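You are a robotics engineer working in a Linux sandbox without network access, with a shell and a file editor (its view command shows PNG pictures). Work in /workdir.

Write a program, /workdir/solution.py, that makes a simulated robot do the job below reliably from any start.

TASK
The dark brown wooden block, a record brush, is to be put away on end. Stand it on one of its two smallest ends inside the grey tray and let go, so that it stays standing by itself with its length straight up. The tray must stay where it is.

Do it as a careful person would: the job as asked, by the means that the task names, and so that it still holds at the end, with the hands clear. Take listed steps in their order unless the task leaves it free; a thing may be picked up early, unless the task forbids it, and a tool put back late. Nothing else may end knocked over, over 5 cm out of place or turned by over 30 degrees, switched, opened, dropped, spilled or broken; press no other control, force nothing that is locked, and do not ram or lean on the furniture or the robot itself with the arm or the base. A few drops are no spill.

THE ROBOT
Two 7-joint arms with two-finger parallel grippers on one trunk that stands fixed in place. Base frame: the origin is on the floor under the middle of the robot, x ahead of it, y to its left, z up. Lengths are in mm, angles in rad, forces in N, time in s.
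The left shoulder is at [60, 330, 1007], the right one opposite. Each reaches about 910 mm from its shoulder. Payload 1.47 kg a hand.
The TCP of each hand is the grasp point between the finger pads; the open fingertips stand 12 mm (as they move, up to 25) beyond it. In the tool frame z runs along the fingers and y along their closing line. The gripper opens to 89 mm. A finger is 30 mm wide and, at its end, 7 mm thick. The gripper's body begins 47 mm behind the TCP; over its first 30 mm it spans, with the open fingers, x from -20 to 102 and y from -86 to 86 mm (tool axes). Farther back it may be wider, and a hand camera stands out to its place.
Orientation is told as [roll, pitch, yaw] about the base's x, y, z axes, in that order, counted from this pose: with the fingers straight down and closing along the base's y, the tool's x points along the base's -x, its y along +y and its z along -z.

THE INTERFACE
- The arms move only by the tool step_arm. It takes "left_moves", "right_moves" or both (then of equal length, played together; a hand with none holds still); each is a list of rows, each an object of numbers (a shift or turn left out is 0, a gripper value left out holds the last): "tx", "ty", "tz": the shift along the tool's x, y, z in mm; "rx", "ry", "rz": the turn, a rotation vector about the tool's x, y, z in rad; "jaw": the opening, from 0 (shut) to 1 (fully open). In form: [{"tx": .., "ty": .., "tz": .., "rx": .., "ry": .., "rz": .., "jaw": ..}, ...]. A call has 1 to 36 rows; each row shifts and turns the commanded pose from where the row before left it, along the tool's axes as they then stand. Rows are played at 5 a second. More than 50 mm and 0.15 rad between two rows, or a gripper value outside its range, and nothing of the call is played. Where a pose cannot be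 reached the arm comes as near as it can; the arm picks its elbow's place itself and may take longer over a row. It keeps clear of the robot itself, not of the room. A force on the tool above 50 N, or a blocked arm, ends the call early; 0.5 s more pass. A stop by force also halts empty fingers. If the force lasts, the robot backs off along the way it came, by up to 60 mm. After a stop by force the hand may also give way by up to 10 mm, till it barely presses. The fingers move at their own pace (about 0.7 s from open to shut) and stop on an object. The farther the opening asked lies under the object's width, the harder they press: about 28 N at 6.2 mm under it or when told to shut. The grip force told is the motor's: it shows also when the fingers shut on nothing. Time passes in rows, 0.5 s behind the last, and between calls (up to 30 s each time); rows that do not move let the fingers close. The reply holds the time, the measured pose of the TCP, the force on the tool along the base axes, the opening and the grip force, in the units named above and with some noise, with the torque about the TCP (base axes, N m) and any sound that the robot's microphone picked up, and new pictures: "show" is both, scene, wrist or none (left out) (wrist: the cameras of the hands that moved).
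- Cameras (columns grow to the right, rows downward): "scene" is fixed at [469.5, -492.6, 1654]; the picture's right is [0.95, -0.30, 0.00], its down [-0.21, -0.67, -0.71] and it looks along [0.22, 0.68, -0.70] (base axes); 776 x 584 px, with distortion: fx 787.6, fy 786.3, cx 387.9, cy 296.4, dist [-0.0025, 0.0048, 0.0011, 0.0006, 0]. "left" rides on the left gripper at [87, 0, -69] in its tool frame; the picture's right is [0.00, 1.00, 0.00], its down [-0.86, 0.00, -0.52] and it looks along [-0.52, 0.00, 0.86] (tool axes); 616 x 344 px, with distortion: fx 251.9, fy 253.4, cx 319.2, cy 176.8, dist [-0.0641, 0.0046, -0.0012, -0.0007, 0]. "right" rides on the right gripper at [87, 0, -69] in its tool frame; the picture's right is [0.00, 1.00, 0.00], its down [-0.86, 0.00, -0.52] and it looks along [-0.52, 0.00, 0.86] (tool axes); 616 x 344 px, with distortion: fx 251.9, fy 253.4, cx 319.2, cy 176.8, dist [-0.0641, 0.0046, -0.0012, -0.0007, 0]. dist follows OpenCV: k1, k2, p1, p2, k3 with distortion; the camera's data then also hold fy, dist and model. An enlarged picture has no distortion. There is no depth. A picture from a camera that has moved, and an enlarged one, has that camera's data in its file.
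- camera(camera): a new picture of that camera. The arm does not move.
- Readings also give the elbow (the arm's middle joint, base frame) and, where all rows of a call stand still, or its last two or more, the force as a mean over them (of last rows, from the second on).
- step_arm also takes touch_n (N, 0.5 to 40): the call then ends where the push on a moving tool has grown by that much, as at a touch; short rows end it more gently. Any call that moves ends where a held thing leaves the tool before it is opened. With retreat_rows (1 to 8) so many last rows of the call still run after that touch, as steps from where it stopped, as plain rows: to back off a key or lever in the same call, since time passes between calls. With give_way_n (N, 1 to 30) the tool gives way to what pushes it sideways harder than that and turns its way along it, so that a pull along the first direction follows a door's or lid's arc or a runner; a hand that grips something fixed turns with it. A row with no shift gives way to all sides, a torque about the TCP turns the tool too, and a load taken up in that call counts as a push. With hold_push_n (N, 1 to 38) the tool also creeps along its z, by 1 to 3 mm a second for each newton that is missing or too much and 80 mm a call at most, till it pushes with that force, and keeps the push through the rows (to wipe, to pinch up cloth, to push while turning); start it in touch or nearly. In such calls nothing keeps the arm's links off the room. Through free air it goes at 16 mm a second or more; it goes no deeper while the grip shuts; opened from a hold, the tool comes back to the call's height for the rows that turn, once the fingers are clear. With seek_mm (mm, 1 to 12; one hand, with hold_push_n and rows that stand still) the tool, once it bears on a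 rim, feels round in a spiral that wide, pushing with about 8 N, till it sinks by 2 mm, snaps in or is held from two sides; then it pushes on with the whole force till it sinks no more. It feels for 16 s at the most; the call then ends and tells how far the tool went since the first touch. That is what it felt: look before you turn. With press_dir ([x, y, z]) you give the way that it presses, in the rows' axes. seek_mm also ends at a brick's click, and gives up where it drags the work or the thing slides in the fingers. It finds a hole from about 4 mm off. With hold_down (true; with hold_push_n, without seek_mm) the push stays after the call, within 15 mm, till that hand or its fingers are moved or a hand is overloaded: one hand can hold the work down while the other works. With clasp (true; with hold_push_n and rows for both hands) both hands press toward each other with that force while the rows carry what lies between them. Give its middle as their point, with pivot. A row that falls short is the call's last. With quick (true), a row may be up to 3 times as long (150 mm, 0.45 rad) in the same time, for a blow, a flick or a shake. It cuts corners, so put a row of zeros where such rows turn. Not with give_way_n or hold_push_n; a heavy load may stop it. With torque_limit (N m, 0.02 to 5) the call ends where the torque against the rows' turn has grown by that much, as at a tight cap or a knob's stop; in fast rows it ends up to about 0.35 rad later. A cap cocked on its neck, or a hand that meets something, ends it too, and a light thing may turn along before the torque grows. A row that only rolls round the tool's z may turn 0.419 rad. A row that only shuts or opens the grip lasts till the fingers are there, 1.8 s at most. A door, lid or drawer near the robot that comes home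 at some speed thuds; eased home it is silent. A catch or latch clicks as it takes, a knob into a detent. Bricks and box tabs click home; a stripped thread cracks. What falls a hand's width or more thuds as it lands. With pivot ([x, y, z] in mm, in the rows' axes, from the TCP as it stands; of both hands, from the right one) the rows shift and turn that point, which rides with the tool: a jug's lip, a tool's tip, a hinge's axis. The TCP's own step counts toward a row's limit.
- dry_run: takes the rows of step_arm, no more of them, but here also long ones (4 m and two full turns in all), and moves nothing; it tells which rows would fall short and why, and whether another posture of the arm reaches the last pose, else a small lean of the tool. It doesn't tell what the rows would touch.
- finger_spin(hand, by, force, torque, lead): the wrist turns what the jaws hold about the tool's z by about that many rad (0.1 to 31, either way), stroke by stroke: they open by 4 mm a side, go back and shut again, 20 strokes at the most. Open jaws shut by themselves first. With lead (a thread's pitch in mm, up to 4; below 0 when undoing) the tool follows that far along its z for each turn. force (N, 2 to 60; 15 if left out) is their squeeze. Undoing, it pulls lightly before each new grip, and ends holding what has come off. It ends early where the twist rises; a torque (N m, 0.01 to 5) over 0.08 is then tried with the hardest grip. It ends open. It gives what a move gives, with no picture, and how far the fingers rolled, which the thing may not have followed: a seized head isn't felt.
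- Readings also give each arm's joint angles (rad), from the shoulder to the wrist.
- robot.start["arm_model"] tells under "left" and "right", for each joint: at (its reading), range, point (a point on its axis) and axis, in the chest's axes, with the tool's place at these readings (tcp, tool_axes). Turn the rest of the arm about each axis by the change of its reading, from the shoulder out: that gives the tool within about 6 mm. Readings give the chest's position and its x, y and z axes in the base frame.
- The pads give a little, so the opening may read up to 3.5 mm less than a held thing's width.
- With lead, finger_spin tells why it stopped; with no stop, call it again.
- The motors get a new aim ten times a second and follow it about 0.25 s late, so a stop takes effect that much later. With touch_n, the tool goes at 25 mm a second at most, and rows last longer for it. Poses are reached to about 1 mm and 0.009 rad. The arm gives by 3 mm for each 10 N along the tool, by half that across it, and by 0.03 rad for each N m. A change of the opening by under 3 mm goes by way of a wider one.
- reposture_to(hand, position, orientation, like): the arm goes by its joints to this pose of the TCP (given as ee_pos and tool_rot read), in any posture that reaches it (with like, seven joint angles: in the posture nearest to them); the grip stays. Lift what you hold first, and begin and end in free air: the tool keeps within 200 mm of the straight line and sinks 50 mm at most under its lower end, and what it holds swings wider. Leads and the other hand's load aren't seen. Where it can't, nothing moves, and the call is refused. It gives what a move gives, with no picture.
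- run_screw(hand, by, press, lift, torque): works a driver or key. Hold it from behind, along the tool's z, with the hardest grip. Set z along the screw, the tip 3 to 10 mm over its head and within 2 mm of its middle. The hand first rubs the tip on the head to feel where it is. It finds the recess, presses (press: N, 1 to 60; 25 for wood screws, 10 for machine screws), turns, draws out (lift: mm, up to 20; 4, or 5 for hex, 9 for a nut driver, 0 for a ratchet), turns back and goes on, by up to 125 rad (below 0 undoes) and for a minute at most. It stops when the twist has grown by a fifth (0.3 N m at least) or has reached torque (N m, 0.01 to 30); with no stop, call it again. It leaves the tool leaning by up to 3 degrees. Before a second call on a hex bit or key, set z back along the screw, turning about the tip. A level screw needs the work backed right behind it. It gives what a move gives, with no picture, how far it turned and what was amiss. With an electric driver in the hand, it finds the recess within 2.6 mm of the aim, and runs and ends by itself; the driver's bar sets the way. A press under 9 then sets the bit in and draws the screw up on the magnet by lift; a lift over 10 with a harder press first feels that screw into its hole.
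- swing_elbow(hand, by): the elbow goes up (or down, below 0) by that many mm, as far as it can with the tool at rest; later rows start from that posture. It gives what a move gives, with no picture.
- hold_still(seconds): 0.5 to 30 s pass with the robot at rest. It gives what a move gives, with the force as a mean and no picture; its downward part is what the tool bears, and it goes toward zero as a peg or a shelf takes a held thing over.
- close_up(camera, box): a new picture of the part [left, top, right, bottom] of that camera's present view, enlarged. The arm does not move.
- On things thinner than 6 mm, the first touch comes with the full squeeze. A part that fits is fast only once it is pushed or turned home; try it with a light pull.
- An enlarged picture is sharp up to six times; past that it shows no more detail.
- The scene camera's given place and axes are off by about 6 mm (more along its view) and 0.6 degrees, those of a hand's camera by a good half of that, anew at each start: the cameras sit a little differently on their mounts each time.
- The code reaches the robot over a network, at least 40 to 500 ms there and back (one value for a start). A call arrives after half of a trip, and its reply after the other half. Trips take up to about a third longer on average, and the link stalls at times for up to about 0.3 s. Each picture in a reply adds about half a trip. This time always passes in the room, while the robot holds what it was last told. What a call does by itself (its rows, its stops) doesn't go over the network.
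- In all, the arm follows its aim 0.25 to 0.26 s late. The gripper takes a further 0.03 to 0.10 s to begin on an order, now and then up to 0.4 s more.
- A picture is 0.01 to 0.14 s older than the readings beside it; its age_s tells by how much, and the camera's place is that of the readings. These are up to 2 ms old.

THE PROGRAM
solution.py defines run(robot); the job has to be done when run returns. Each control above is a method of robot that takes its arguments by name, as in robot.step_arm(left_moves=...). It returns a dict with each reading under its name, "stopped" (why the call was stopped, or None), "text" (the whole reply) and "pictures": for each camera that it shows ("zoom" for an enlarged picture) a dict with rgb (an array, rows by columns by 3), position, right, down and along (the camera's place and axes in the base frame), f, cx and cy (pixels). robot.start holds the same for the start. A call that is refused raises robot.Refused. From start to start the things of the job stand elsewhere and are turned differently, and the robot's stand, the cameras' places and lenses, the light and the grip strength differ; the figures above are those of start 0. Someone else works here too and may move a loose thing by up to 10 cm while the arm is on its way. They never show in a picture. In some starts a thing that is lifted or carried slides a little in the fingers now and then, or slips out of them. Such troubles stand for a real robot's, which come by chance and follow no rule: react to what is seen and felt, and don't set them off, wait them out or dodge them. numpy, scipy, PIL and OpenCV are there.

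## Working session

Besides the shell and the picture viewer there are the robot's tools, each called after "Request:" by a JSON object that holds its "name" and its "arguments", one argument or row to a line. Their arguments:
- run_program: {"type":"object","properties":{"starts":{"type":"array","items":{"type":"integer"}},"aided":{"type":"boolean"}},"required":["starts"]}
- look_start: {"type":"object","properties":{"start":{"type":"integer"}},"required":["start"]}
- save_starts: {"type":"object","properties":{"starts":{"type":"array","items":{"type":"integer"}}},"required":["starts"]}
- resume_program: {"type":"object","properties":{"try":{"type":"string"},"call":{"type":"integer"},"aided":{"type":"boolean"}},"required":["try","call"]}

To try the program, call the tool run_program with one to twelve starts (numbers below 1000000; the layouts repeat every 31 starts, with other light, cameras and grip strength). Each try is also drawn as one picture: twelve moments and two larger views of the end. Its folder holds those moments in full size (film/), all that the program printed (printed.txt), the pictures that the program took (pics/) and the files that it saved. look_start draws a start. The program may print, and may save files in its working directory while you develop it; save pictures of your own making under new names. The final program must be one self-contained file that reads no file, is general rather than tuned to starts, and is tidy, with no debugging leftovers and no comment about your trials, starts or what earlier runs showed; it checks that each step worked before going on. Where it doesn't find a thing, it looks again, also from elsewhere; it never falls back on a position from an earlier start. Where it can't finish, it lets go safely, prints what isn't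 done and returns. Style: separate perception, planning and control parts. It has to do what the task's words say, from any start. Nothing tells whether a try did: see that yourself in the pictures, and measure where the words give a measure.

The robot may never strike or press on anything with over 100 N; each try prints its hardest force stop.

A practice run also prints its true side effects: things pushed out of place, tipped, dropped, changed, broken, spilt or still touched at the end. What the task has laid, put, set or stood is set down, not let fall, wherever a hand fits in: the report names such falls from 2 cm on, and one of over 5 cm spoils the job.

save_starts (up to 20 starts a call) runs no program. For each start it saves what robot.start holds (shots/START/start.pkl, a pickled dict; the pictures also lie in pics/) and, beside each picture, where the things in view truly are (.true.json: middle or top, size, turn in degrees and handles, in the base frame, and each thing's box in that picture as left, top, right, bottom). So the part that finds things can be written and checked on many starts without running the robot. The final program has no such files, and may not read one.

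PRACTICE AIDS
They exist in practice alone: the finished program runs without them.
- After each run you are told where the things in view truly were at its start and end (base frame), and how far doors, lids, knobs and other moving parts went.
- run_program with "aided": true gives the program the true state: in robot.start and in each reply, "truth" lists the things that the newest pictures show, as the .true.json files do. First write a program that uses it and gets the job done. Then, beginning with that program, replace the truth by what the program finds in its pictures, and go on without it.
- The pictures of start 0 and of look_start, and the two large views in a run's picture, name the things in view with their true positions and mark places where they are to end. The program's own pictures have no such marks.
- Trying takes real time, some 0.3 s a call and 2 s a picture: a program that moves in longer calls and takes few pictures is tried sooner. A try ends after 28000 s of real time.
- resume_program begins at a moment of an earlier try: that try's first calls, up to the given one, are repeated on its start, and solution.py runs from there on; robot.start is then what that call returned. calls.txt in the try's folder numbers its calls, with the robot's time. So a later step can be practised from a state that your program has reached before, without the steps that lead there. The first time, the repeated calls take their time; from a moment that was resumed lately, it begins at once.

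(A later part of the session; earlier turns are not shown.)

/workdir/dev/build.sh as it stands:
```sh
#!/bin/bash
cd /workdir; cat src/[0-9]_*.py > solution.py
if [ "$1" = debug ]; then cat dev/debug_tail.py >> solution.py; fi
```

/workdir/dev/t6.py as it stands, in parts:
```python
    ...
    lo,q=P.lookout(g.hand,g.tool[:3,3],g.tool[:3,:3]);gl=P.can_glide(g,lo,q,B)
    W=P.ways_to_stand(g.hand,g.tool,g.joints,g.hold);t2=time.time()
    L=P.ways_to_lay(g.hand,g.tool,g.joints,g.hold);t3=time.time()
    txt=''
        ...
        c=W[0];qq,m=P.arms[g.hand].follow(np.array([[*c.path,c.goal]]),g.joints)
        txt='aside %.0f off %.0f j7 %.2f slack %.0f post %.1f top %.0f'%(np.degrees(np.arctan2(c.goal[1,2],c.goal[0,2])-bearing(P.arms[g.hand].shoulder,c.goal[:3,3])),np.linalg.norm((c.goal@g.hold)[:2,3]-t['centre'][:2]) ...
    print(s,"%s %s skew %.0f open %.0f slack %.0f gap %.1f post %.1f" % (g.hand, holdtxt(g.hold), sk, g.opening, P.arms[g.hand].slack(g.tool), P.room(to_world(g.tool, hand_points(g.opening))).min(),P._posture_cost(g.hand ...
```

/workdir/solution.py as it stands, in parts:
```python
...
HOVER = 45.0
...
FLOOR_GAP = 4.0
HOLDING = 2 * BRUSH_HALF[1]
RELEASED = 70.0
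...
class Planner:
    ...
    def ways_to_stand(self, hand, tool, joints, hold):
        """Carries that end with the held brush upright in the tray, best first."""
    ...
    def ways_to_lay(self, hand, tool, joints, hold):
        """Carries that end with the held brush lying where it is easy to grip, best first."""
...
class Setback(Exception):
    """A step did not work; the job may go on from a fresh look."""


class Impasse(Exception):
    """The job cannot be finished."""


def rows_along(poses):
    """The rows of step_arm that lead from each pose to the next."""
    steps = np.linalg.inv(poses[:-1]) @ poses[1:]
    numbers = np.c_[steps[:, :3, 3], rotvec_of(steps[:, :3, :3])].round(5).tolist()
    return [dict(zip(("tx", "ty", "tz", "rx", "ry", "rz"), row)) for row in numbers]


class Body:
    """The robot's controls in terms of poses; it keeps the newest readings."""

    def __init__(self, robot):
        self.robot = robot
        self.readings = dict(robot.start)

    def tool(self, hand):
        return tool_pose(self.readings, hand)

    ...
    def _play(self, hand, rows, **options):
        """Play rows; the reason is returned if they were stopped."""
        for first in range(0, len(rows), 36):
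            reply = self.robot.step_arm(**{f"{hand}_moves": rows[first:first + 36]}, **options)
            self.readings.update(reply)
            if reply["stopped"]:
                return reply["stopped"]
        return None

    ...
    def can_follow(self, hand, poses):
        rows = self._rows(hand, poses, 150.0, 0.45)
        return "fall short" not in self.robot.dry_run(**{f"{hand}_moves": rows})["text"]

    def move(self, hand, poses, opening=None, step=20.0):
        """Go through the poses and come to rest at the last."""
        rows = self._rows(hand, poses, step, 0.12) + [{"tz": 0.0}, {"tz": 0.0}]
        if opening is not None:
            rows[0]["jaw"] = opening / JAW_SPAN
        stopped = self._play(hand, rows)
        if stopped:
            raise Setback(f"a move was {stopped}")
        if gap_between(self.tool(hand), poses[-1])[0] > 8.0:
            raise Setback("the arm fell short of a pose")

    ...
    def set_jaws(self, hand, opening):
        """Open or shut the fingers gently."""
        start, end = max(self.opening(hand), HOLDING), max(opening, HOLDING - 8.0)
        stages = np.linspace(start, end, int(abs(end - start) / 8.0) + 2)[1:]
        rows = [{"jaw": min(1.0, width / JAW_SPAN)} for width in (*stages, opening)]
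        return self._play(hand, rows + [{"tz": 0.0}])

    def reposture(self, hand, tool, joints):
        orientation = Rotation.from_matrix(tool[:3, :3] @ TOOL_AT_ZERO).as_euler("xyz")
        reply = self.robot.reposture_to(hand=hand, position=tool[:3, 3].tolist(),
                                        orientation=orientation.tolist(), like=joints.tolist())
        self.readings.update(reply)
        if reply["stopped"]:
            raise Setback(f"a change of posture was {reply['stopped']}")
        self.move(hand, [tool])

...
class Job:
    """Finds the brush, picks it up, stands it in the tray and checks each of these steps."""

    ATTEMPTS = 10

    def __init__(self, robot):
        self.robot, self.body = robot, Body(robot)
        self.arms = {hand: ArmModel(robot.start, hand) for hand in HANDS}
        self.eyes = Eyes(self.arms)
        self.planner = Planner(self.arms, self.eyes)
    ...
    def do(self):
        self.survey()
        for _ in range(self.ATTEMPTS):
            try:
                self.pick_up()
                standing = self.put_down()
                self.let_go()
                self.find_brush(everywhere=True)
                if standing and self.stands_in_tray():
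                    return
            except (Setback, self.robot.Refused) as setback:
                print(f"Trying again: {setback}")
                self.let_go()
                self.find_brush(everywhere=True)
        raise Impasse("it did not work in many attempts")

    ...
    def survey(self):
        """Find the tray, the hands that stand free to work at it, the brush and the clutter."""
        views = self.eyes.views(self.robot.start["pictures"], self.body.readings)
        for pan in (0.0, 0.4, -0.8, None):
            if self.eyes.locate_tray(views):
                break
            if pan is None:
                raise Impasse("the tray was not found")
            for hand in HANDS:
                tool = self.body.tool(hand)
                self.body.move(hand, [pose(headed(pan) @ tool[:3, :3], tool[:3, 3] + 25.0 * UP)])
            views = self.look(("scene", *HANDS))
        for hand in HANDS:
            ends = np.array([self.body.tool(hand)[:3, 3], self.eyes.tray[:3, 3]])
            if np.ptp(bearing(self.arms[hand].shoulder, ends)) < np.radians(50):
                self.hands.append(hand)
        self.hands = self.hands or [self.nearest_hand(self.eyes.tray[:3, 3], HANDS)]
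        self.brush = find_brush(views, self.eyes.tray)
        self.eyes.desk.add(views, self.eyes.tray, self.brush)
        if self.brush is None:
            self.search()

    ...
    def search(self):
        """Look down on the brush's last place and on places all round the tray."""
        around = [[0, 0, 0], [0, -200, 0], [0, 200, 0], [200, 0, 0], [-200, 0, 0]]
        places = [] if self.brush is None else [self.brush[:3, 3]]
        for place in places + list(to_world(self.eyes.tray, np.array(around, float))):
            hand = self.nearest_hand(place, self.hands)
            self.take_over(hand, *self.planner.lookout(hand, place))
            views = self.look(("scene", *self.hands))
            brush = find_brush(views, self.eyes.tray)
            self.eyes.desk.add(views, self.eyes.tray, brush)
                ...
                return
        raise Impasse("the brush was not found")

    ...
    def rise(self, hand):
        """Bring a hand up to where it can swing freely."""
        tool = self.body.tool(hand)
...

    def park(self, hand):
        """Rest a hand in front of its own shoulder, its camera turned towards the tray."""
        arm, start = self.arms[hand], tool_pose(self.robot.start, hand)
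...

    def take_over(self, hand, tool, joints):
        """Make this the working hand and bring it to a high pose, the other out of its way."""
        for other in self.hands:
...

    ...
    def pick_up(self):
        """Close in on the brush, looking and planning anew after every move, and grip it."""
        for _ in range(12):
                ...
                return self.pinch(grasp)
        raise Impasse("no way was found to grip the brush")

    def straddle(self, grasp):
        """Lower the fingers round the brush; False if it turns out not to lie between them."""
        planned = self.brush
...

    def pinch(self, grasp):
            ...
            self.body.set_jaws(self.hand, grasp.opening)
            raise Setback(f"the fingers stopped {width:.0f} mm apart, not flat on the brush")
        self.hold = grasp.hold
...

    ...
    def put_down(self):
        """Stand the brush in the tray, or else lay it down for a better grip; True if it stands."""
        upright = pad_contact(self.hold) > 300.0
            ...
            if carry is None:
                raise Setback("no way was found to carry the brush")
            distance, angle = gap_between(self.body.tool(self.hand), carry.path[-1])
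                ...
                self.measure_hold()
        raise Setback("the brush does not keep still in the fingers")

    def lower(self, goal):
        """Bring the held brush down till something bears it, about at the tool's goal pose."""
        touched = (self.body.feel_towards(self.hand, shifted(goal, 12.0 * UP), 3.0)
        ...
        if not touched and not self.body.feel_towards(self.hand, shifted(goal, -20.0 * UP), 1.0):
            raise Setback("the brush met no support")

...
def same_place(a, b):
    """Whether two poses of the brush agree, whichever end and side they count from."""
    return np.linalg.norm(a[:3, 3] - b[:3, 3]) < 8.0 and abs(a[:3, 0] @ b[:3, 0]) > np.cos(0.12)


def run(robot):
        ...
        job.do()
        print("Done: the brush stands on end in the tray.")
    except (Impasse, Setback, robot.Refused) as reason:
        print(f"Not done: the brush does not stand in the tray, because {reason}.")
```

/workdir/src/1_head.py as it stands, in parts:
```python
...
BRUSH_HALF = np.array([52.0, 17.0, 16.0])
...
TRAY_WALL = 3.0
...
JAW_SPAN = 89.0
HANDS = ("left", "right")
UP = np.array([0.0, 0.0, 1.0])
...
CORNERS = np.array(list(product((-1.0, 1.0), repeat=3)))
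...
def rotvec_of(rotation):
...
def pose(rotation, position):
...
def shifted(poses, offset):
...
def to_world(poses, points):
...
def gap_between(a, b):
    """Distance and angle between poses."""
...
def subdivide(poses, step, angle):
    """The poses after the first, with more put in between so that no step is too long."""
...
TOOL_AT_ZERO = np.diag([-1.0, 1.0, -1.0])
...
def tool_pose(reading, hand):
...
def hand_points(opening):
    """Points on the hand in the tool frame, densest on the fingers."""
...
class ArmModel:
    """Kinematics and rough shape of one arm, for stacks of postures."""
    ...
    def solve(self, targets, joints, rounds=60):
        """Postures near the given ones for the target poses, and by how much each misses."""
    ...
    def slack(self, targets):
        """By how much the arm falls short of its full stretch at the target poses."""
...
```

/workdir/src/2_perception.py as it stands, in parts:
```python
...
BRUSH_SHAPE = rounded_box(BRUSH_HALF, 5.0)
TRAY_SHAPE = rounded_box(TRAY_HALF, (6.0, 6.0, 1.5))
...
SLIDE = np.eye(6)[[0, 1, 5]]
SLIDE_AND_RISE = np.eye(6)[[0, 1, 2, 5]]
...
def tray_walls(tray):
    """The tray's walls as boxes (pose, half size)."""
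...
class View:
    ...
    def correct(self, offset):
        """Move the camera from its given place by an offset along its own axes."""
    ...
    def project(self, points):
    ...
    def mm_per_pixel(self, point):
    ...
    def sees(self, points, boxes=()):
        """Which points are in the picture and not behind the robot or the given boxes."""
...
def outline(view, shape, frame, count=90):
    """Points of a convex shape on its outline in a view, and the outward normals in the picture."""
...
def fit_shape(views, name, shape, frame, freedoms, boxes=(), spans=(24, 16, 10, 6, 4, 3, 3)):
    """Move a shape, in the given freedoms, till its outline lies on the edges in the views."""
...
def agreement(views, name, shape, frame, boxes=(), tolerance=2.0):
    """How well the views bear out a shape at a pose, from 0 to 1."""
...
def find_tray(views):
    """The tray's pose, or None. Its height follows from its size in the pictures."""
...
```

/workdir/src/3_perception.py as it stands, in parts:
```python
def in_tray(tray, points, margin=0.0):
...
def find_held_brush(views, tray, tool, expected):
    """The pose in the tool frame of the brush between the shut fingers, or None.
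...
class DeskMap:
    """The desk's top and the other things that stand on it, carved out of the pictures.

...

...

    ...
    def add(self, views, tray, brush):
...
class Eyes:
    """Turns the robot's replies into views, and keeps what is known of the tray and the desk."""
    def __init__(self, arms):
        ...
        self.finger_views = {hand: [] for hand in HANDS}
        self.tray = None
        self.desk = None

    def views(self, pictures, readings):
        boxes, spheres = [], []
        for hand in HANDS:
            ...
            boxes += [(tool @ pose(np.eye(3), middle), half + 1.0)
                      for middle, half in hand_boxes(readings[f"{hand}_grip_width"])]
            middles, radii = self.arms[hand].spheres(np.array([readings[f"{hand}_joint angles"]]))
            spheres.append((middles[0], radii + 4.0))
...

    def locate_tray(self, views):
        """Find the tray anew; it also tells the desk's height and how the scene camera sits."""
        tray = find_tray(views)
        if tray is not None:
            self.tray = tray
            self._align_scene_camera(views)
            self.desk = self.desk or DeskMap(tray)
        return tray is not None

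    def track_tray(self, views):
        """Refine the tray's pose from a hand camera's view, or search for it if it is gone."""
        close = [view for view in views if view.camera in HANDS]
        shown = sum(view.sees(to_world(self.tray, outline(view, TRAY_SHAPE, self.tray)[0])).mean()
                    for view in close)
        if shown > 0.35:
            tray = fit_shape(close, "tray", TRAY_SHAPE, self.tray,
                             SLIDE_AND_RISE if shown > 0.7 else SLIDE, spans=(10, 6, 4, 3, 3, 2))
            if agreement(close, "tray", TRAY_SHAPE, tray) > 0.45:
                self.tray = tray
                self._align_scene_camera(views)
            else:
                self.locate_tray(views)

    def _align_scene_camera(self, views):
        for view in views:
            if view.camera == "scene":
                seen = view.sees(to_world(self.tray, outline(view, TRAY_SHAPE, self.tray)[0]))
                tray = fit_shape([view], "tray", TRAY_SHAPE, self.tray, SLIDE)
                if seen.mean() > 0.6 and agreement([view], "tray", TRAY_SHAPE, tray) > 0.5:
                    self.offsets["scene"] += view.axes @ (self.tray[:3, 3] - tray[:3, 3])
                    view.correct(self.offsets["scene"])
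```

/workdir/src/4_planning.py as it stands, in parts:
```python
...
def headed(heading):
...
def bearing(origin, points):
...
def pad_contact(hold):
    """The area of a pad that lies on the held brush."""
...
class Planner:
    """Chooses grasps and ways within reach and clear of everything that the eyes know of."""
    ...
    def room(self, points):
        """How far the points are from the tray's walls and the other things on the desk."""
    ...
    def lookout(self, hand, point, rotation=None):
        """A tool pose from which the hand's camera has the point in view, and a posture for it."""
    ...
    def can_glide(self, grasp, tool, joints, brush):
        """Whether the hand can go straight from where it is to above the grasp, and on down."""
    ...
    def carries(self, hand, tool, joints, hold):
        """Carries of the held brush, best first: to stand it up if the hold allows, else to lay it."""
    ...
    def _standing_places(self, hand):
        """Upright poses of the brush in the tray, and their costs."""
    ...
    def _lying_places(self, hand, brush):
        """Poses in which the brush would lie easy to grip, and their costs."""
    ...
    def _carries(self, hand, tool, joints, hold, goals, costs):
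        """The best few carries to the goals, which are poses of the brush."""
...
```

```bash
cd /workdir; python - <<'E'
p='src/3_perception.py';s=open(p).read()
i=s.index("    def locate_tray")
s=s[:i]+'''    def locate_tray(self, views):
        """Find the tray anew; at first it also tells the desk's height."""
        tray = find_tray(views)
        if tray is None:
            return False
        if self.tray is not None:
            tray = shifted(tray, (self.tray[2, 3] - tray[2, 3]) * UP)
            tray = fit_shape(views, "tray", TRAY_SHAPE, tray, SLIDE)
        self.tray, self.tray_range = tray, np.inf
        self._align_scene_camera(views)
        self.desk = self.desk or DeskMap(tray)
        return True

    def track_tray(self, views, boxes=()):
        """Refine the tray's pose by near views; False if they show that it has left its place."""
        showing = [view for view in views if self._shown(view, boxes) > 0.35]
        if not showing:
            return True
        view = min(showing, key=lambda view: np.linalg.norm(self.tray[:3, 3] - view.position))
        distance = np.linalg.norm(self.tray[:3, 3] - view.position)
        gauge = distance < self.level_range and self._shown(view, boxes) > 0.7
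        tray = fit_shape([view], "tray", TRAY_SHAPE, self.tray, SLIDE_AND_RISE if gauge else SLIDE,
                         boxes, spans=(10, 6, 4, 3, 3, 2))
        if agreement([view], "tray", TRAY_SHAPE, tray, boxes) < 0.45:
            return False
        if view.camera in HANDS and distance < 1.3 * self.tray_range:
            self.tray, self.tray_range = tray, min(distance, self.tray_range)
            self.level_range = distance if gauge else self.level_range
            self._align_scene_camera(views)
        return gap_between(tray, self.tray)[0] < 8.0 + 0.01 * distance

    def gauge_level(self, view, brush):
        """Correct the desk's height by the size of the resting brush in a near view."""
        distance, walls = np.linalg.norm(brush[:3, 3] - view.position), tray_walls(self.tray)
        fitted = fit_shape([view], "brush", BRUSH_SHAPE, brush, SLIDE_AND_RISE, walls,
                           spans=(6, 4, 3, 3, 2, 2))
        rise = fitted[2, 3] - brush[2, 3]
        if (distance > min(self.level_range, 200.0) or abs(rise) > 12.0
                or agreement([view], "brush", BRUSH_SHAPE, fitted, walls) < 0.75):
            return brush
        self.tray, self.level_range = shifted(self.tray, rise * UP), distance
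        return fitted

    def _shown(self, view, boxes=()):
        """The share of the tray's outline that a view shows."""
        points = to_world(self.tray, outline(view, TRAY_SHAPE, self.tray)[0])
        return view.sees(points, boxes).mean()

    def _align_scene_camera(self, views):
        for view in views:
            if view.camera == "scene" and self._shown(view) > 0.6:
                tray = fit_shape([view], "tray", TRAY_SHAPE, self.tray, SLIDE)
                if agreement([view], "tray", TRAY_SHAPE, tray) > 0.5:
                    self.offsets["scene"] += view.axes @ (self.tray[:3, 3] - tray[:3, 3])
                    view.correct(self.offsets["scene"])
'''
s=s.replace('''        self.tray = None
        self.desk = None
''','''        self.tray = None
        self.desk = None
        self.tray_range = np.inf
        self.level_range = 500.0
''')
open(p,'w').write(s)
E
cat > src/5_control.py <<'E'
# =============================================================================================
# Control
# =============================================================================================

class Setback(Exception):
    """A step did not work; the job may go on from a fresh look."""


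class Impasse(Exception):
    """The job cannot be finished."""


def rows_along(poses):
    """The rows of step_arm that lead from each pose to the next."""
    steps = np.linalg.inv(poses[:-1]) @ poses[1:]
    numbers = np.c_[steps[:, :3, 3], rotvec_of(steps[:, :3, :3])].round(5).tolist()
    return [dict(zip(("tx", "ty", "tz", "rx", "ry", "rz"), row)) for row in numbers]


def same_place(a, b):
    """Whether two poses of the brush agree, whichever end and side they count from."""
    return np.linalg.norm(a[:3, 3] - b[:3, 3]) < 8.0 and abs(a[:3, 0] @ b[:3, 0]) > np.cos(0.12)


class Body:
    """The robot's controls in terms of poses; it keeps the newest readings."""

    def __init__(self, robot):
        self.robot = robot
        self.readings = dict(robot.start)

    def tool(self, hand):
        return tool_pose(self.readings, hand)

    def joints(self, hand):
        return np.array(self.readings[f"{hand}_joint angles"])

    def opening(self, hand):
        return self.readings[f"{hand}_grip_width"]

    def _play(self, hand, rows, **options):
        """Play rows; the reason is returned if they were stopped."""
        for first in range(0, len(rows), 36):
            reply = self.robot.step_arm(**{f"{hand}_moves": rows[first:first + 36]}, **options)
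            self.readings.update(reply)
            if reply["stopped"]:
                return reply["stopped"]
        return None

    def _rows(self, hand, poses, step, angle):
        tool = self.tool(hand)
        return rows_along(np.concatenate([tool[None], subdivide([tool, *poses], step, angle)]))

    def can_follow(self, hand, poses):
        rows = self._rows(hand, poses, 150.0, 0.45)
        return "fall short" not in self.robot.dry_run(**{f"{hand}_moves": rows})["text"]

    def move(self, hand, poses, opening=None, step=20.0):
        """Go through the poses and come to rest at the last."""
        rows = self._rows(hand, poses, step, 0.14) + [{"tz": 0.0}, {"tz": 0.0}]
        if opening is not None:
            rows[0]["jaw"] = opening / JAW_SPAN
        stopped = self._play(hand, rows)
        if stopped:
            raise Setback(f"a move was {stopped}")
        if gap_between(self.tool(hand), poses[-1])[0] > 8.0:
            raise Setback("the arm fell short of a pose")

    def feel_along(self, hand, poses, step):
        """Go through the poses in short steps; True if a touch ended the way."""
        return self._play(hand, self._rows(hand, poses, step, 0.05), touch_n=3.0) is not None

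    def set_jaws(self, hand, opening):
        """Open or shut the fingers gently."""
        start, end = max(self.opening(hand), HOLDING), max(opening, HOLDING - 8.0)
        stages = np.linspace(start, end, int(abs(end - start) / 8.0) + 2)[1:]
        rows = [{"jaw": min(1.0, width / JAW_SPAN)} for width in (*stages, opening)]
        self._play(hand, rows + [{"tz": 0.0}])

    def reposture(self, hand, tool, joints):
        orientation = Rotation.from_matrix(tool[:3, :3] @ TOOL_AT_ZERO).as_euler("xyz")
        reply = self.robot.reposture_to(hand=hand, position=tool[:3, 3].tolist(),
                                        orientation=orientation.tolist(), like=joints.tolist())
        self.readings.update(reply)
        if reply["stopped"]:
            raise Setback(f"a change of posture was {reply['stopped']}")
        self.move(hand, [tool])

    def pictures(self, cameras):
        return {camera: self.robot.camera(camera=camera)["pictures"][camera] for camera in cameras}


class Job:
    """Finds the brush, picks it up, stands it in the tray and checks each of these steps."""

    ATTEMPTS = 25

    def __init__(self, robot):
        self.robot, self.body = robot, Body(robot)
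        self.arms = {hand: ArmModel(robot.start, hand) for hand in HANDS}
        self.eyes = Eyes(self.arms)
        self.planner = Planner(self.arms, self.eyes)
        self.hands = []      # the hands that stand free to work at the tray
        self.hand = None     # the one that is at work
        self.brush = None    # the brush's pose when it was last seen at rest
        self.hold = None     # its pose in the tool frame while it is held
        self.sighted = None  # that pose as the hand's camera made it out
        self.trail = []      # the way that it has been carried since it last had support

    def do(self):
        self.survey()
        for attempt in range(self.ATTEMPTS):
            try:
                if attempt > 0:
                    self.let_go()
                    self.find_brush(everywhere=True)
                self.pick_up()
                if self.put_down():
                    self.let_go()
                    if self.stands_in_tray():
                        return
            except (Setback, self.robot.Refused) as setback:
                print(f"Trying again: {setback}")
        raise Impasse("it did not work in many attempts")

    # ----- looking -----

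    def look(self, cameras):
        """New views from the cameras; they also serve to keep track of the tray."""
        views = self.eyes.views(self.body.pictures(cameras), self.body.readings)
        load = [] if self.hold is None else [(self.body.tool(self.hand) @ self.hold, BRUSH_HALF)]
        if self.eyes.tray is not None and not self.eyes.track_tray(views, load):
            others = [camera for camera in ("scene", *self.hands) if camera not in cameras]
            self.eyes.locate_tray(views + self.eyes.views(self.body.pictures(others),
                                                          self.body.readings))
        return views

    def survey(self):
        """Find the tray, the hands that stand free to work at it, the brush and the clutter."""
        views = self.eyes.views(self.robot.start["pictures"], self.body.readings)
        for pan in (0.0, 0.4, -0.8, None):
            if self.eyes.locate_tray(views):
                break
            if pan is None:
                raise Impasse("the tray was not found")
            for hand in HANDS:
                tool = self.body.tool(hand)
                self.body.move(hand, [pose(headed(pan) @ tool[:3, :3], tool[:3, 3] + 25.0 * UP)])
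            views = self.look(("scene", *HANDS))
        for hand in HANDS:
            ends = np.array([self.body.tool(hand)[:3, 3], self.eyes.tray[:3, 3]])
            if np.ptp(bearing(self.arms[hand].shoulder, ends)) < np.radians(50):
                self.hands.append(hand)
        self.hands = self.hands or [self.nearest_hand(self.eyes.tray[:3, 3], HANDS)]
        self.brush = find_brush(views, self.eyes.tray)
        self.eyes.desk.add(views, self.eyes.tray, self.brush)
        if self.brush is None:
            self.search()

    def find_brush(self, everywhere=False):
        """Find the brush anew: with the working hand's camera, with all, or from elsewhere."""
        if self.hand is not None and not everywhere:
            views = self.look([self.hand])
            brush = find_brush(views, self.eyes.tray, self.brush)
            if brush is not None:
                self.brush = self.eyes.gauge_level(views[0], brush)
                return
        if not self.spot_brush():
            self.search()

    def spot_brush(self):
        """Look for the brush with all cameras, and bring the map of the desk up to date."""
        views = self.look(("scene", *self.hands))
        brush = find_brush(views, self.eyes.tray, self.brush)
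        self.eyes.desk.add(views, self.eyes.tray, brush)
        if brush is not None:
            self.brush = brush
        return brush is not None

    def search(self):
        """Look down on the brush's last place and on places all round the tray."""
        around = [[0, 0, 0], [0, -200, 0], [0, 200, 0], [200, 0, 0], [-200, 0, 0]]
        places = [] if self.brush is None else [self.brush[:3, 3]]
        for place in places + list(to_world(self.eyes.tray, np.array(around, float))):
            hand = self.nearest_hand(place, self.hands)
            self.take_over(hand, *self.planner.lookout(hand, place))
            if self.spot_brush():
                return
        raise Impasse("the brush was not found")

    def holding(self):
        return self.hold is not None and self.body.opening(self.hand) > HOLDING - 10.0

    def sight_hold(self, expected):
        """Check that the brush is in the hand; its pose in the tool frame if it can be seen."""
        if not self.holding():
            raise Setback("the brush has slipped out of the hand")
        return find_held_brush(self.look([self.hand]), self.eyes.tray, self.body.tool(self.hand),
                               expected)

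    def hold_has_changed(self):
        """See whether the brush has slid in the fingers, and if so, how it sits now."""
        sighted = self.sight_hold(self.sighted)
        if sighted is None:
            return False
        distance, angle = gap_between(sighted, self.sighted)
        if distance < 5.0 and angle < 0.07:
            return False
        self.hold, self.sighted = sighted @ np.linalg.inv(self.sighted) @ self.hold, sighted
        return True

    def stands_in_tray(self):
        self.find_brush(everywhere=True)
        corners = to_world(self.brush, CORNERS * BRUSH_HALF)
        return abs(self.brush[2, 0]) > 0.995 and in_tray(self.eyes.tray, corners, TRAY_WALL).all()

    # ----- getting into place -----

    def nearest_hand(self, point, hands):
        return min(hands, key=lambda hand: np.linalg.norm(point - self.arms[hand].shoulder))

    def rise(self, hand):
        """Bring a hand up to where it can swing freely."""
        tool = self.body.tool(hand)
        rise = self.planner.desk_height + 190.0 - tool[2, 3]
        if rise > 10.0:
            inward = -headed(bearing(self.arms[hand].shoulder, tool[:3, 3]))[:, 0]
            self.body.move(hand, [shifted(tool, min(rise, HOVER) * UP),
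                                  shifted(tool, rise * UP + 40.0 * inward)], step=30.0)

    def park(self, hand):
        """Rest a hand in front of its own shoulder, its camera turned towards the tray."""
        arm, start = self.arms[hand], tool_pose(self.robot.start, hand)
        ahead = headed(np.copysign(0.17, -arm.shoulder[1]))[:2, 0]
        place = np.r_[arm.shoulder[:2] + 320.0 * ahead, self.planner.desk_height + 280.0]
        tool = pose(headed(bearing(place, self.eyes.tray[:3, 3]) / 2) @ start[:3, :3], place)
        if gap_between(self.body.tool(hand), tool)[0] > 20.0:
            self.rise(hand)
            joints, _ = arm.solve(tool[None], self.robot.start[f"{hand}_joint angles"])
            self.body.reposture(hand, tool, joints[0])

    def take_over(self, hand, tool, joints):
        """Make this the working hand and bring it to a high pose, the other out of its way."""
        for other in self.hands:
            if other != hand:
                self.park(other)
        self.hand = hand
        self.rise(hand)
        self.body.reposture(hand, tool, joints)

    # ----- picking up -----

    def pick_up(self):
        """Close in on the brush, looking and planning anew after every move, and grip it."""
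        for _ in range(12):
            tool = self.body.tool(self.hand or self.hands[0])
            grasp = self.planner.grasp(self.brush, self.hands, self.hand, tool)
            if grasp is None:
                self.search()
                continue
            hover = shifted(grasp.tool, HOVER * UP)
            distance, angle = gap_between(tool, hover)
            if grasp.hand != self.hand or not self.planner.can_glide(
                    grasp, tool, self.body.joints(self.hand), self.brush):
                self.take_over(grasp.hand, *self.planner.lookout(grasp.hand, grasp.tool[:3, 3],
                                                                 grasp.tool[:3, :3]))
                self.find_brush(everywhere=True)
                continue
            self.body.move(self.hand, [hover], grasp.opening)
            if distance > 12.0 or angle > 0.15:
                self.find_brush()
            elif self.straddle(grasp):
                return self.pinch(grasp)
        raise Impasse("no way was found to grip the brush")

    def straddle(self, grasp):
        """Lower the fingers round the brush; False if it turns out not to lie between them."""
        planned = self.brush
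        touched = self.body.feel_along(self.hand, [grasp.tool], 3.0)
        tool = self.body.tool(self.hand)
        if touched and tool[2, 3] - grasp.tool[2, 3] > 9.0:
            self.planner.failed.append(grasp.tool)
        else:
            self.body.move(self.hand, [shifted(tool, FLOOR_GAP * UP) if touched else grasp.tool])
            seen = find_brush(self.look([self.hand]), self.eyes.tray, planned)
            if seen is not None and same_place(seen, planned):
                return True
        self.body.move(self.hand, [shifted(grasp.tool, HOVER * UP)], step=10.0)
        self.find_brush()
        return False

    def pinch(self, grasp):
        self.body.set_jaws(self.hand, 0.0)
        width = self.body.opening(self.hand)
        if not HOLDING - 7.0 < width < HOLDING + 4.0:
            self.planner.failed.append(grasp.tool)
            self.body.set_jaws(self.hand, grasp.opening)
            raise Setback(f"the fingers stopped {width:.0f} mm apart, not flat on the brush")
        self.hold, self.trail = grasp.hold, [shifted(self.body.tool(self.hand), -20.0 * UP)]
        sighted = self.sight_hold(grasp.hold)
        self.sighted = grasp.hold if sighted is None else sighted

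    # ----- putting down -----

    def put_down(self):
        """Stand the brush in the tray, or else lay it down for a better grip; True if it stands."""
        for _ in range(10):
            carry = self.choose_carry()
            if not self.carry_along(carry):
                continue
            self.lower(carry.goal)
            if not carry.upright:
                return False
            self.hold_has_changed()
            if (self.body.tool(self.hand) @ self.hold)[:3, 0] @ UP < -np.cos(0.05):
                return True
        raise Setback("the brush does not keep still in the fingers")

    def choose_carry(self):
        for carry in self.planner.carries(self.hand, self.body.tool(self.hand),
                                          self.body.joints(self.hand), self.hold):
            if self.body.can_follow(self.hand, [*carry.path, carry.goal]):
                return carry
        raise Setback("no way was found to carry the brush")

    def carry_along(self, carry):
        """Lift the brush and bring it over its goal; False if the brush or the tray has shifted."""
        tray = self.eyes.tray
        for leg in (carry.path[:1], carry.path[1:]):
            distance, angle = gap_between(self.body.tool(self.hand), leg[-1])
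            if distance > 2.0 or angle > 0.01:
                self.trail = self.trail or [self.body.tool(self.hand)]
                self.trail += list(leg)
                self.body.move(self.hand, leg)
                if self.hold_has_changed() or gap_between(tray, self.eyes.tray)[0] > 10.0:
                    return False
        return True

    def lower(self, goal):
        """Bring the held brush down till something bears it, about at the tool's goal pose."""
        above = shifted(goal, 10.0 * UP)
        high = self.body.tool(self.hand)[2, 3] > above[2, 3]
        if not (high and self.body.feel_along(self.hand, [above], 4.0)
                or self.body.feel_along(self.hand, [shifted(goal, -20.0 * UP)], 1.0)):
            raise Setback("the brush met no support")
        self.trail = []
        if not self.holding():
            raise Setback("the brush has slipped out of the hand")

    def let_go(self):
        """Open the fingers and draw the hand back and up; a load goes back to its support first."""
        if self.holding() and self.trail:
            self.body.feel_along(self.hand, self.trail[::-1], 3.0)
        if self.hold is not None:
            self.brush, self.hold = self.body.tool(self.hand) @ self.hold, None
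            self.body.set_jaws(self.hand, RELEASED)
        if self.hand is not None:
            tool = self.body.tool(self.hand)
            if tool[2, 3] < self.planner.desk_height + 140.0:
                back = shifted(tool, -60.0 * tool[:3, 2])
                self.body.move(self.hand, [back, shifted(back, 35.0 * (UP - tool[:3, 2]))],
                               step=12.0)


def run(robot):
    job = Job(robot)
    try:
        job.do()
        print("Done: the brush stands on end in the tray.")
    except (Impasse, Setback, robot.Refused) as reason:
        print(f"Not done: the brush does not stand in the tray, because {reason}.")
        try:
            job.let_go()
        except (Setback, robot.Refused) as trouble:
            print(f"The hand could not be drawn clear: {trouble}")
E
cat > dev/debug_tail.py <<'E'


# ---- dev only ----
_run = run
def run(robot):
    import pickle, time, traceback
    np.set_printoptions(precision=1, suppress=True, linewidth=200)
    LOG = [("start", {}, robot.start)]
    state = {"truth": robot.start.get("truth")}
    LINES = []
    def say(t): LINES.append(t)
    def count(): return sum(l[0] != "note" for l in LOG) - 1
    class Spy:
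        start = robot.start; Refused = robot.Refused
        def __getattr__(self, name):
            f = getattr(robot, name)
            def g(**k):
                r = f(**k); LOG.append((name, k, r))
                if r.get("truth"): state["truth"] = r["truth"]
                if r.get("stopped"): say("   #%d %s stopped: %s %s %s" % (count(), name, r["stopped"][:70], r.get("left_force"), r.get("right_force")))
                if name == "dry_run" and "fall short" in r["text"]: say("   dry: " + r["text"][:150])
                return r
            return g
    spy = Spy()
    def truth(name):
        t = state["truth"] or []
        if isinstance(t, dict): t = t.get("things", [])
        return next((x for x in t if x["name"] == name), None)
    def tell(B):
        if B is None: return "None"
        t = truth("record brush"); yaw = np.degrees(np.arctan2(B[1, 0], B[0, 0])); el = np.degrees(np.arcsin(np.clip(B[2, 0], -1, 1)))
        s = "%s yaw %.0f el %.1f" % (B[:3, 3], yaw, el)
        if t: s += " | err %s yaw %.1f truetilt %s" % (B[:3, 3] - t["centre"], (yaw - t["yaw"] + 90) % 180 - 90, t.get("tilt"))
        return s
    def wrap(cls, name, after, before=None):
        f = getattr(cls, name)
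        def g(self, *a, **k):
            if before: before(self)
            t0 = time.process_time(); r = f(self, *a, **k)
            LOG.append(("note", name, {kk: getattr(job[0], kk) for kk in ("brush", "hold", "hand", "sighted")} | {"tray": job[0].eyes.tray, "offsets": {c: o.copy() for c, o in job[0].eyes.offsets.items()}} if job else {}))
            say("#%d %s (%.1fs): %s" % (count(), name, time.process_time() - t0, after(self, r, *a, **k))); return r
        setattr(cls, name, g); undo.append((cls, name, f))
    undo = []; job = []
    f0 = Job.__init__
    def init(self, r): f0(self, r); job.append(self)
    Job.__init__ = init; undo.append((Job, "__init__", f0))
    def trayerr(self):
        t = truth("recycling tray"); T = self.eyes.tray
        return " tray %s" % (T[:3, 3] - t["centre"] if t else T[:3, 3])
    def holdtxt(H):
        if H is None: return "None"
        T = np.linalg.inv(H); return "d %.1f h %.1f sl %.1f" % (T[0, 3] + 52, T[2, 3] + 16, np.degrees(np.arctan2(-T[2, 2], T[0, 2])))
    def zooms(s):
        if not EXTRA: return
        spy.close_up(camera=s.hand, box=[120, 110, 520, 344])
        r = spy.camera(camera="scene"); v = s.eyes.views(r["pictures"], s.body.readings)[0]
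        c = (s.body.tool(s.hand) @ s.hold)[:3, 3]; u = v.project(c); w = 75 / v.mm_per_pixel(c)
        try: spy.close_up(camera="scene", box=[int(max(0, u[0] - w * 1.33)), int(max(0, u[1] - w)), int(min(v.rgb.shape[1], u[0] + w * 1.33)), int(min(v.rgb.shape[0], u[1] + w))])
        except robot.Refused as e: say("zoom refused %s" % e)
    EXTRA = True
    wrap(Job, "survey", lambda s, r: tell(s.brush) + trayerr(s))
    wrap(Job, "find_brush", lambda s, r, **k: tell(s.brush) + trayerr(s))
    wrap(Job, "search", lambda s, r: tell(s.brush) + trayerr(s))
    wrap(Job, "sight_hold", lambda s, r, e: holdtxt(r) + " w %.1f held " % s.body.opening(s.hand) + holdtxt(s.hold) + " " + tell(s.body.tool(s.hand) @ s.hold) + trayerr(s))
    wrap(Job, "straddle", lambda s, r, g: "%s z %.1f q %s" % (r, s.body.tool(s.hand)[2, 3], s.body.joints(s.hand)))
    wrap(Job, "lower", lambda s, r, g: "dz %.1f F %s" % (s.body.tool(s.hand)[2, 3] - g[2, 3], s.body.readings[s.hand + "_force"]), zooms)
    wrap(Job, "choose_carry", lambda s, r: "upright %s " % r.upright + "goal %s head %.0f slack %.0f z %s" % (r.goal[:3, 3], np.degrees(np.arctan2(r.goal[1, 2], r.goal[0, 2])), s.arms[s.hand].slack(r.goal), r.path[[0, -1], 2, 3]))
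    def gtxt(s, g, B, *a):
        if g is None: return "None"
        sk = np.degrees(np.arccos(min(1, abs((g.tool @ g.hold)[:3, 0] @ B[:3, 0]))))
        return "%s %s area %.0f skew %.0f open %.0f slack %.0f gap %.1f" % (g.hand, holdtxt(g.hold), pad_contact(g.hold), sk, g.opening, s.arms[g.hand].slack(g.tool), s.room(to_world(g.tool, hand_points(g.opening))).min())
    wrap(Planner, "grasp", gtxt)
    try:
        _run(spy)
    except Exception:
        say(traceback.format_exc()); print(traceback.format_exc()[-600:])
    finally:
        for c, n, f in undo: setattr(c, n, f)
        pickle.dump(LOG, open("log.pkl", "wb"))
        open("trace.txt", "w").write("\n".join(LINES) + "\n")
E
dev/build.sh; cd dev; python - <<'E'
s=open('t6.py').read()
s=s.replace("W=P.ways_to_stand(g.hand,g.tool,g.joints,g.hold)","W=P._carries(g.hand,g.tool,g.joints,g.hold,*P._standing_places(g.hand))").replace("L=P.ways_to_lay(g.hand,g.tool,g.joints,g.hold)","L=P._carries(g.hand,g.tool,g.joints,g.hold,*P._lying_places(g.hand,g.tool@g.hold))").replace("top %.0f'%(","lift %.0f top %.0f'%(").replace("c.path[-1,2,3]-c.goal[2,3])","c.path[0,2,3]-g.tool[2,3],c.path[-1,2,3]-c.goal[2,3])")
open('t6.py','w').write(s)
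E
(OMP_NUM_THREADS=1 python t6.py $(seq 0 15) > a.txt 2>&1 &  OMP_NUM_THREADS=1 python t6.py $(seq 16 30) > b.txt 2>&1; wait); cat a.txt b.txt
```

```text
548
pinches 5663 0.4395012855529785
0 left depth 14 h 30 slant 32 area 709 skew 0 open 89 slack 38 gap 40.4 post 0.0 True | 6 aside 41 off 0 j7 -1.84 slack 187 post 0.0 lift 35 top 81 | lay 6 t 0.1 0.4 0.2
1 right depth 6 h 38 slant 45 area 422 skew 0 open 46 slack 45 gap 5.5 post 0.0 True | 6 aside -21 off 0 j7 -2.19 slack 51 post 0.0 lift 85 top 81 | lay 6 t 1.1 0.4 0.2
2 right depth 22 h 31 slant 38 area 723 skew 0 open 89 slack 145 gap 72.5 post 0.0 True | 6 aside 41 off 0 j7 1.99 slack 46 post 0.0 lift 35 top 81 | lay 6 t 0.2 0.3 0.1
3 left depth 22 h 32 slant 45 area 709 skew 0 open 89 slack 110 gap 19.5 post 0.0 True | 6 aside -41 off 0 j7 1.41 slack 222 post 0.0 lift 85 top 81 | lay 6 t 0.1 0.4 0.1
4 right depth 14 h 30 slant 32 area 709 skew 12 open 89 slack 36 gap 100.4 post 0.0 True | 6 aside 41 off 0 j7 2.08 slack 44 post 0.0 lift 35 top 81 | lay 6 t 0.2 0.4 0.2
5 left depth 22 h 32 slant 45 area 709 skew 0 open 89 slack 45 gap 21.4 post 0.0 True | 6 aside 71 off 0 j7 -1.38 slack 51 post 0.0 lift 35 top 81 | lay 6 t 0.1 0.4 0.2
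6 right depth -2 h 30 slant 32 area 471 skew 48 open 89 slack 23 gap 63.8 post 0.0 True | 6 aside 30 off 0 j7 2.19 slack 49 post 0.0 lift 35 top 81 | lay 6 t 0.1 0.4 0.2
7 right depth 22 h 38 slant 45 area 471 skew 6 open 60 slack 75 gap 8.0 post 0.0 True | 6 aside 41 off 0 j7 1.77 slack 67 post 0.0 lift 85 top 81 | lay 6 t 0.4 0.4 0.1
8 left depth 22 h 31 slant 38 area 723 skew 18 open 89 slack 35 gap 21.3 post 0.0 True | 6 aside 41 off 0 j7 -1.68 slack 163 post 0.0 lift 35 top 81 | lay 6 t 0.1 0.3 0.2
9 left depth 22 h 32 slant 45 area 709 skew 6 open 60 slack 99 gap 11.8 post 0.0 True | 6 aside -41 off 0 j7 1.50 slack 180 post 0.0 lift 35 top 81 | lay 6 t 0.1 0.4 0.1
10 right depth 6 h 28 slant 27 area 626 skew 36 open 89 slack 24 gap 56.7 post 0.0 True | 3 aside -10 off 24 j7 -2.65 slack 25 post 0.1 lift 35 top 81 | lay 6 t 0.1 0.3 0.2
11 right depth 6 h 28 slant 27 area 626 skew 42 open 89 slack 12 gap 88.2 post 0.0 True | 6 aside -20 off 0 j7 -2.40 slack 43 post 0.0 lift 35 top 81 | lay 6 t 0.1 0.3 0.2
12 left depth 14 h 30 slant 32 area 709 skew 36 open 89 slack 23 gap 28.0 post 0.6 True | 6 aside 41 off 0 j7 -1.86 slack 145 post 0.0 lift 35 top 81 | lay 6 t 0.1 0.3 0.1
13 left depth 14 h 30 slant 32 area 709 skew 12 open 89 slack 32 gap 112.7 post 0.0 True | 6 aside 41 off 0 j7 -1.99 slack 113 post 0.0 lift 35 top 81 | lay 6 t 0.1 0.3 0.1
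14 right depth 22 h 31 slant 38 area 723 skew 0 open 89 slack 103 gap 48.1 post 0.0 True | 6 aside 41 off 0 j7 1.92 slack 62 post 0.0 lift 35 top 81 | lay 6 t 0.1 0.3 0.2
15 left depth 14 h 30 slant 32 area 709 skew 6 open 89 slack 31 gap 29.7 post 0.0 True | 6 aside -41 off 0 j7 1.82 slack 187 post 0.0 lift 35 top 81 | lay 6 t 0.1 0.3 0.2
548
pinches 5663 0.40131378173828125
16 right depth 22 h 31 slant 38 area 723 skew 0 open 89 slack 52 gap 18.8 post 0.0 True | 6 aside 41 off 0 j7 1.91 slack 56 post 0.0 lift 35 top 81 | lay 6 t 0.1 0.4 0.2
17 right depth 22 h 30 slant 32 area 752 skew 30 open 89 slack 35 gap 27.5 post 0.0 True | 6 aside 10 off 24 j7 2.72 slack 38 post 0.1 lift 35 top 81 | lay 6 t 0.1 0.3 0.1
18 right depth 14 h 28 slant 27 area 743 skew 24 open 89 slack 28 gap 24.2 post 0.0 True | 6 aside 20 off 0 j7 2.53 slack 45 post 0.0 lift 35 top 81 | lay 6 t 0.2 0.4 0.2
19 left depth 6 h 30 slant 32 area 607 skew 30 open 89 slack 19 gap 10.0 post 0.0 True | 6 aside 31 off 0 j7 -2.05 slack 115 post 0.0 lift 35 top 81 | lay 6 t 0.1 0.3 0.2
20 left depth 6 h 30 slant 32 area 607 skew 12 open 89 slack 14 gap 10.9 post 0.0 True | 6 aside -41 off 0 j7 1.87 slack 120 post 0.0 lift 35 top 81 | lay 6 t 0.1 0.4 0.2
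21 right depth 6 h 30 slant 32 area 607 skew 6 open 89 slack 190 gap 6.9 post 0.0 True | 6 aside -30 off 0 j7 -2.13 slack 51 post 0.0 lift 85 top 81 | lay 6 t 1.1 0.5 0.2
22 left depth 22 h 31 slant 38 area 723 skew 0 open 89 slack 68 gap 22.9 post 0.0 True | 6 aside 41 off 0 j7 -1.66 slack 206 post 0.0 lift 35 top 81 | lay 6 t 0.1 0.3 0.1
23 left depth 22 h 37 slant 38 area 490 skew 0 open 52 slack 41 gap 9.0 post 0.0 True | 6 aside -41 off 0 j7 1.61 slack 185 post 0.0 lift 85 top 81 | lay 6 t 0.1 0.3 0.1
24 right depth 22 h 31 slant 38 area 723 skew 0 open 89 slack 71 gap 111.3 post 0.0 True | 6 aside -31 off 0 j7 -2.00 slack 73 post 0.0 lift 35 top 81 | lay 6 t 0.1 0.3 0.2
25 right depth 14 h 30 slant 32 area 709 skew 30 open 89 slack 32 gap 131.0 post 0.0 True | 6 aside -30 off 0 j7 -2.14 slack 53 post 0.0 lift 35 top 81 | lay 6 t 0.1 0.3 0.2
26 right depth 22 h 31 slant 38 area 723 skew 0 open 89 slack 63 gap 17.1 post 0.0 True | 6 aside 10 off 0 j7 2.54 slack 93 post 0.0 lift 35 top 81 | lay 6 t 0.2 0.3 0.1
27 left depth 14 h 28 slant 27 area 743 skew 36 open 89 slack 28 gap 153.1 post 0.0 True | 6 aside -41 off 0 j7 2.25 slack 289 post 0.0 lift 35 top 81 | lay 6 t 0.1 0.3 0.1
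28 left depth 22 h 31 slant 38 area 723 skew 0 open 89 slack 80 gap 12.9 post 0.0 True | 6 aside -31 off 0 j7 1.80 slack 181 post 0.0 lift 35 top 81 | lay 6 t 0.1 0.3 0.1
29 left depth 22 h 31 slant 38 area 723 skew 0 open 89 slack 81 gap 13.8 post 0.0 True | 6 aside -41 off 0 j7 1.75 slack 163 post 0.0 lift 35 top 81 | lay 6 t 0.1 0.3 0.1
30 right depth -2 h 28 slant 27 area 485 skew 24 open 72 slack 8 gap 11.0 post 0.0 True | 6 aside -10 off 0 j7 -2.63 slack 38 post 0.0 lift 35 top 81 | lay 6 t 0.1 0.3 0.2
```

```bash
cd /workdir; python - <<'E'
p='dev/debug_tail.py';s=open(p).read()
s=s.replace('''        spy.close_up(camera=s.hand, box=[120, 110, 520, 344])
''','''        hv = s.eyes.views(spy.camera(camera=s.hand)["pictures"], s.body.readings)[0]
        px = hv.project(to_world(s.body.tool(s.hand) @ s.hold, BRUSH_SHAPE)); lo, hi = px.min(0) - 12, px.max(0) + 12; H = hv.rgb.shape[0]; mid = (lo + hi) / 2
        for a, b in ((lo[1], mid[1]), (mid[1], hi[1])):
            try: spy.close_up(camera=s.hand, box=[int(mid[0] - 90), int(max(0, a)), int(mid[0] + 90), int(min(H, b))])
            except robot.Refused as e: say("zoom refused %s" % e)
''')
open(p,'w').write(s)
E
dev/build.sh debug
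```

```text
(no output)
```

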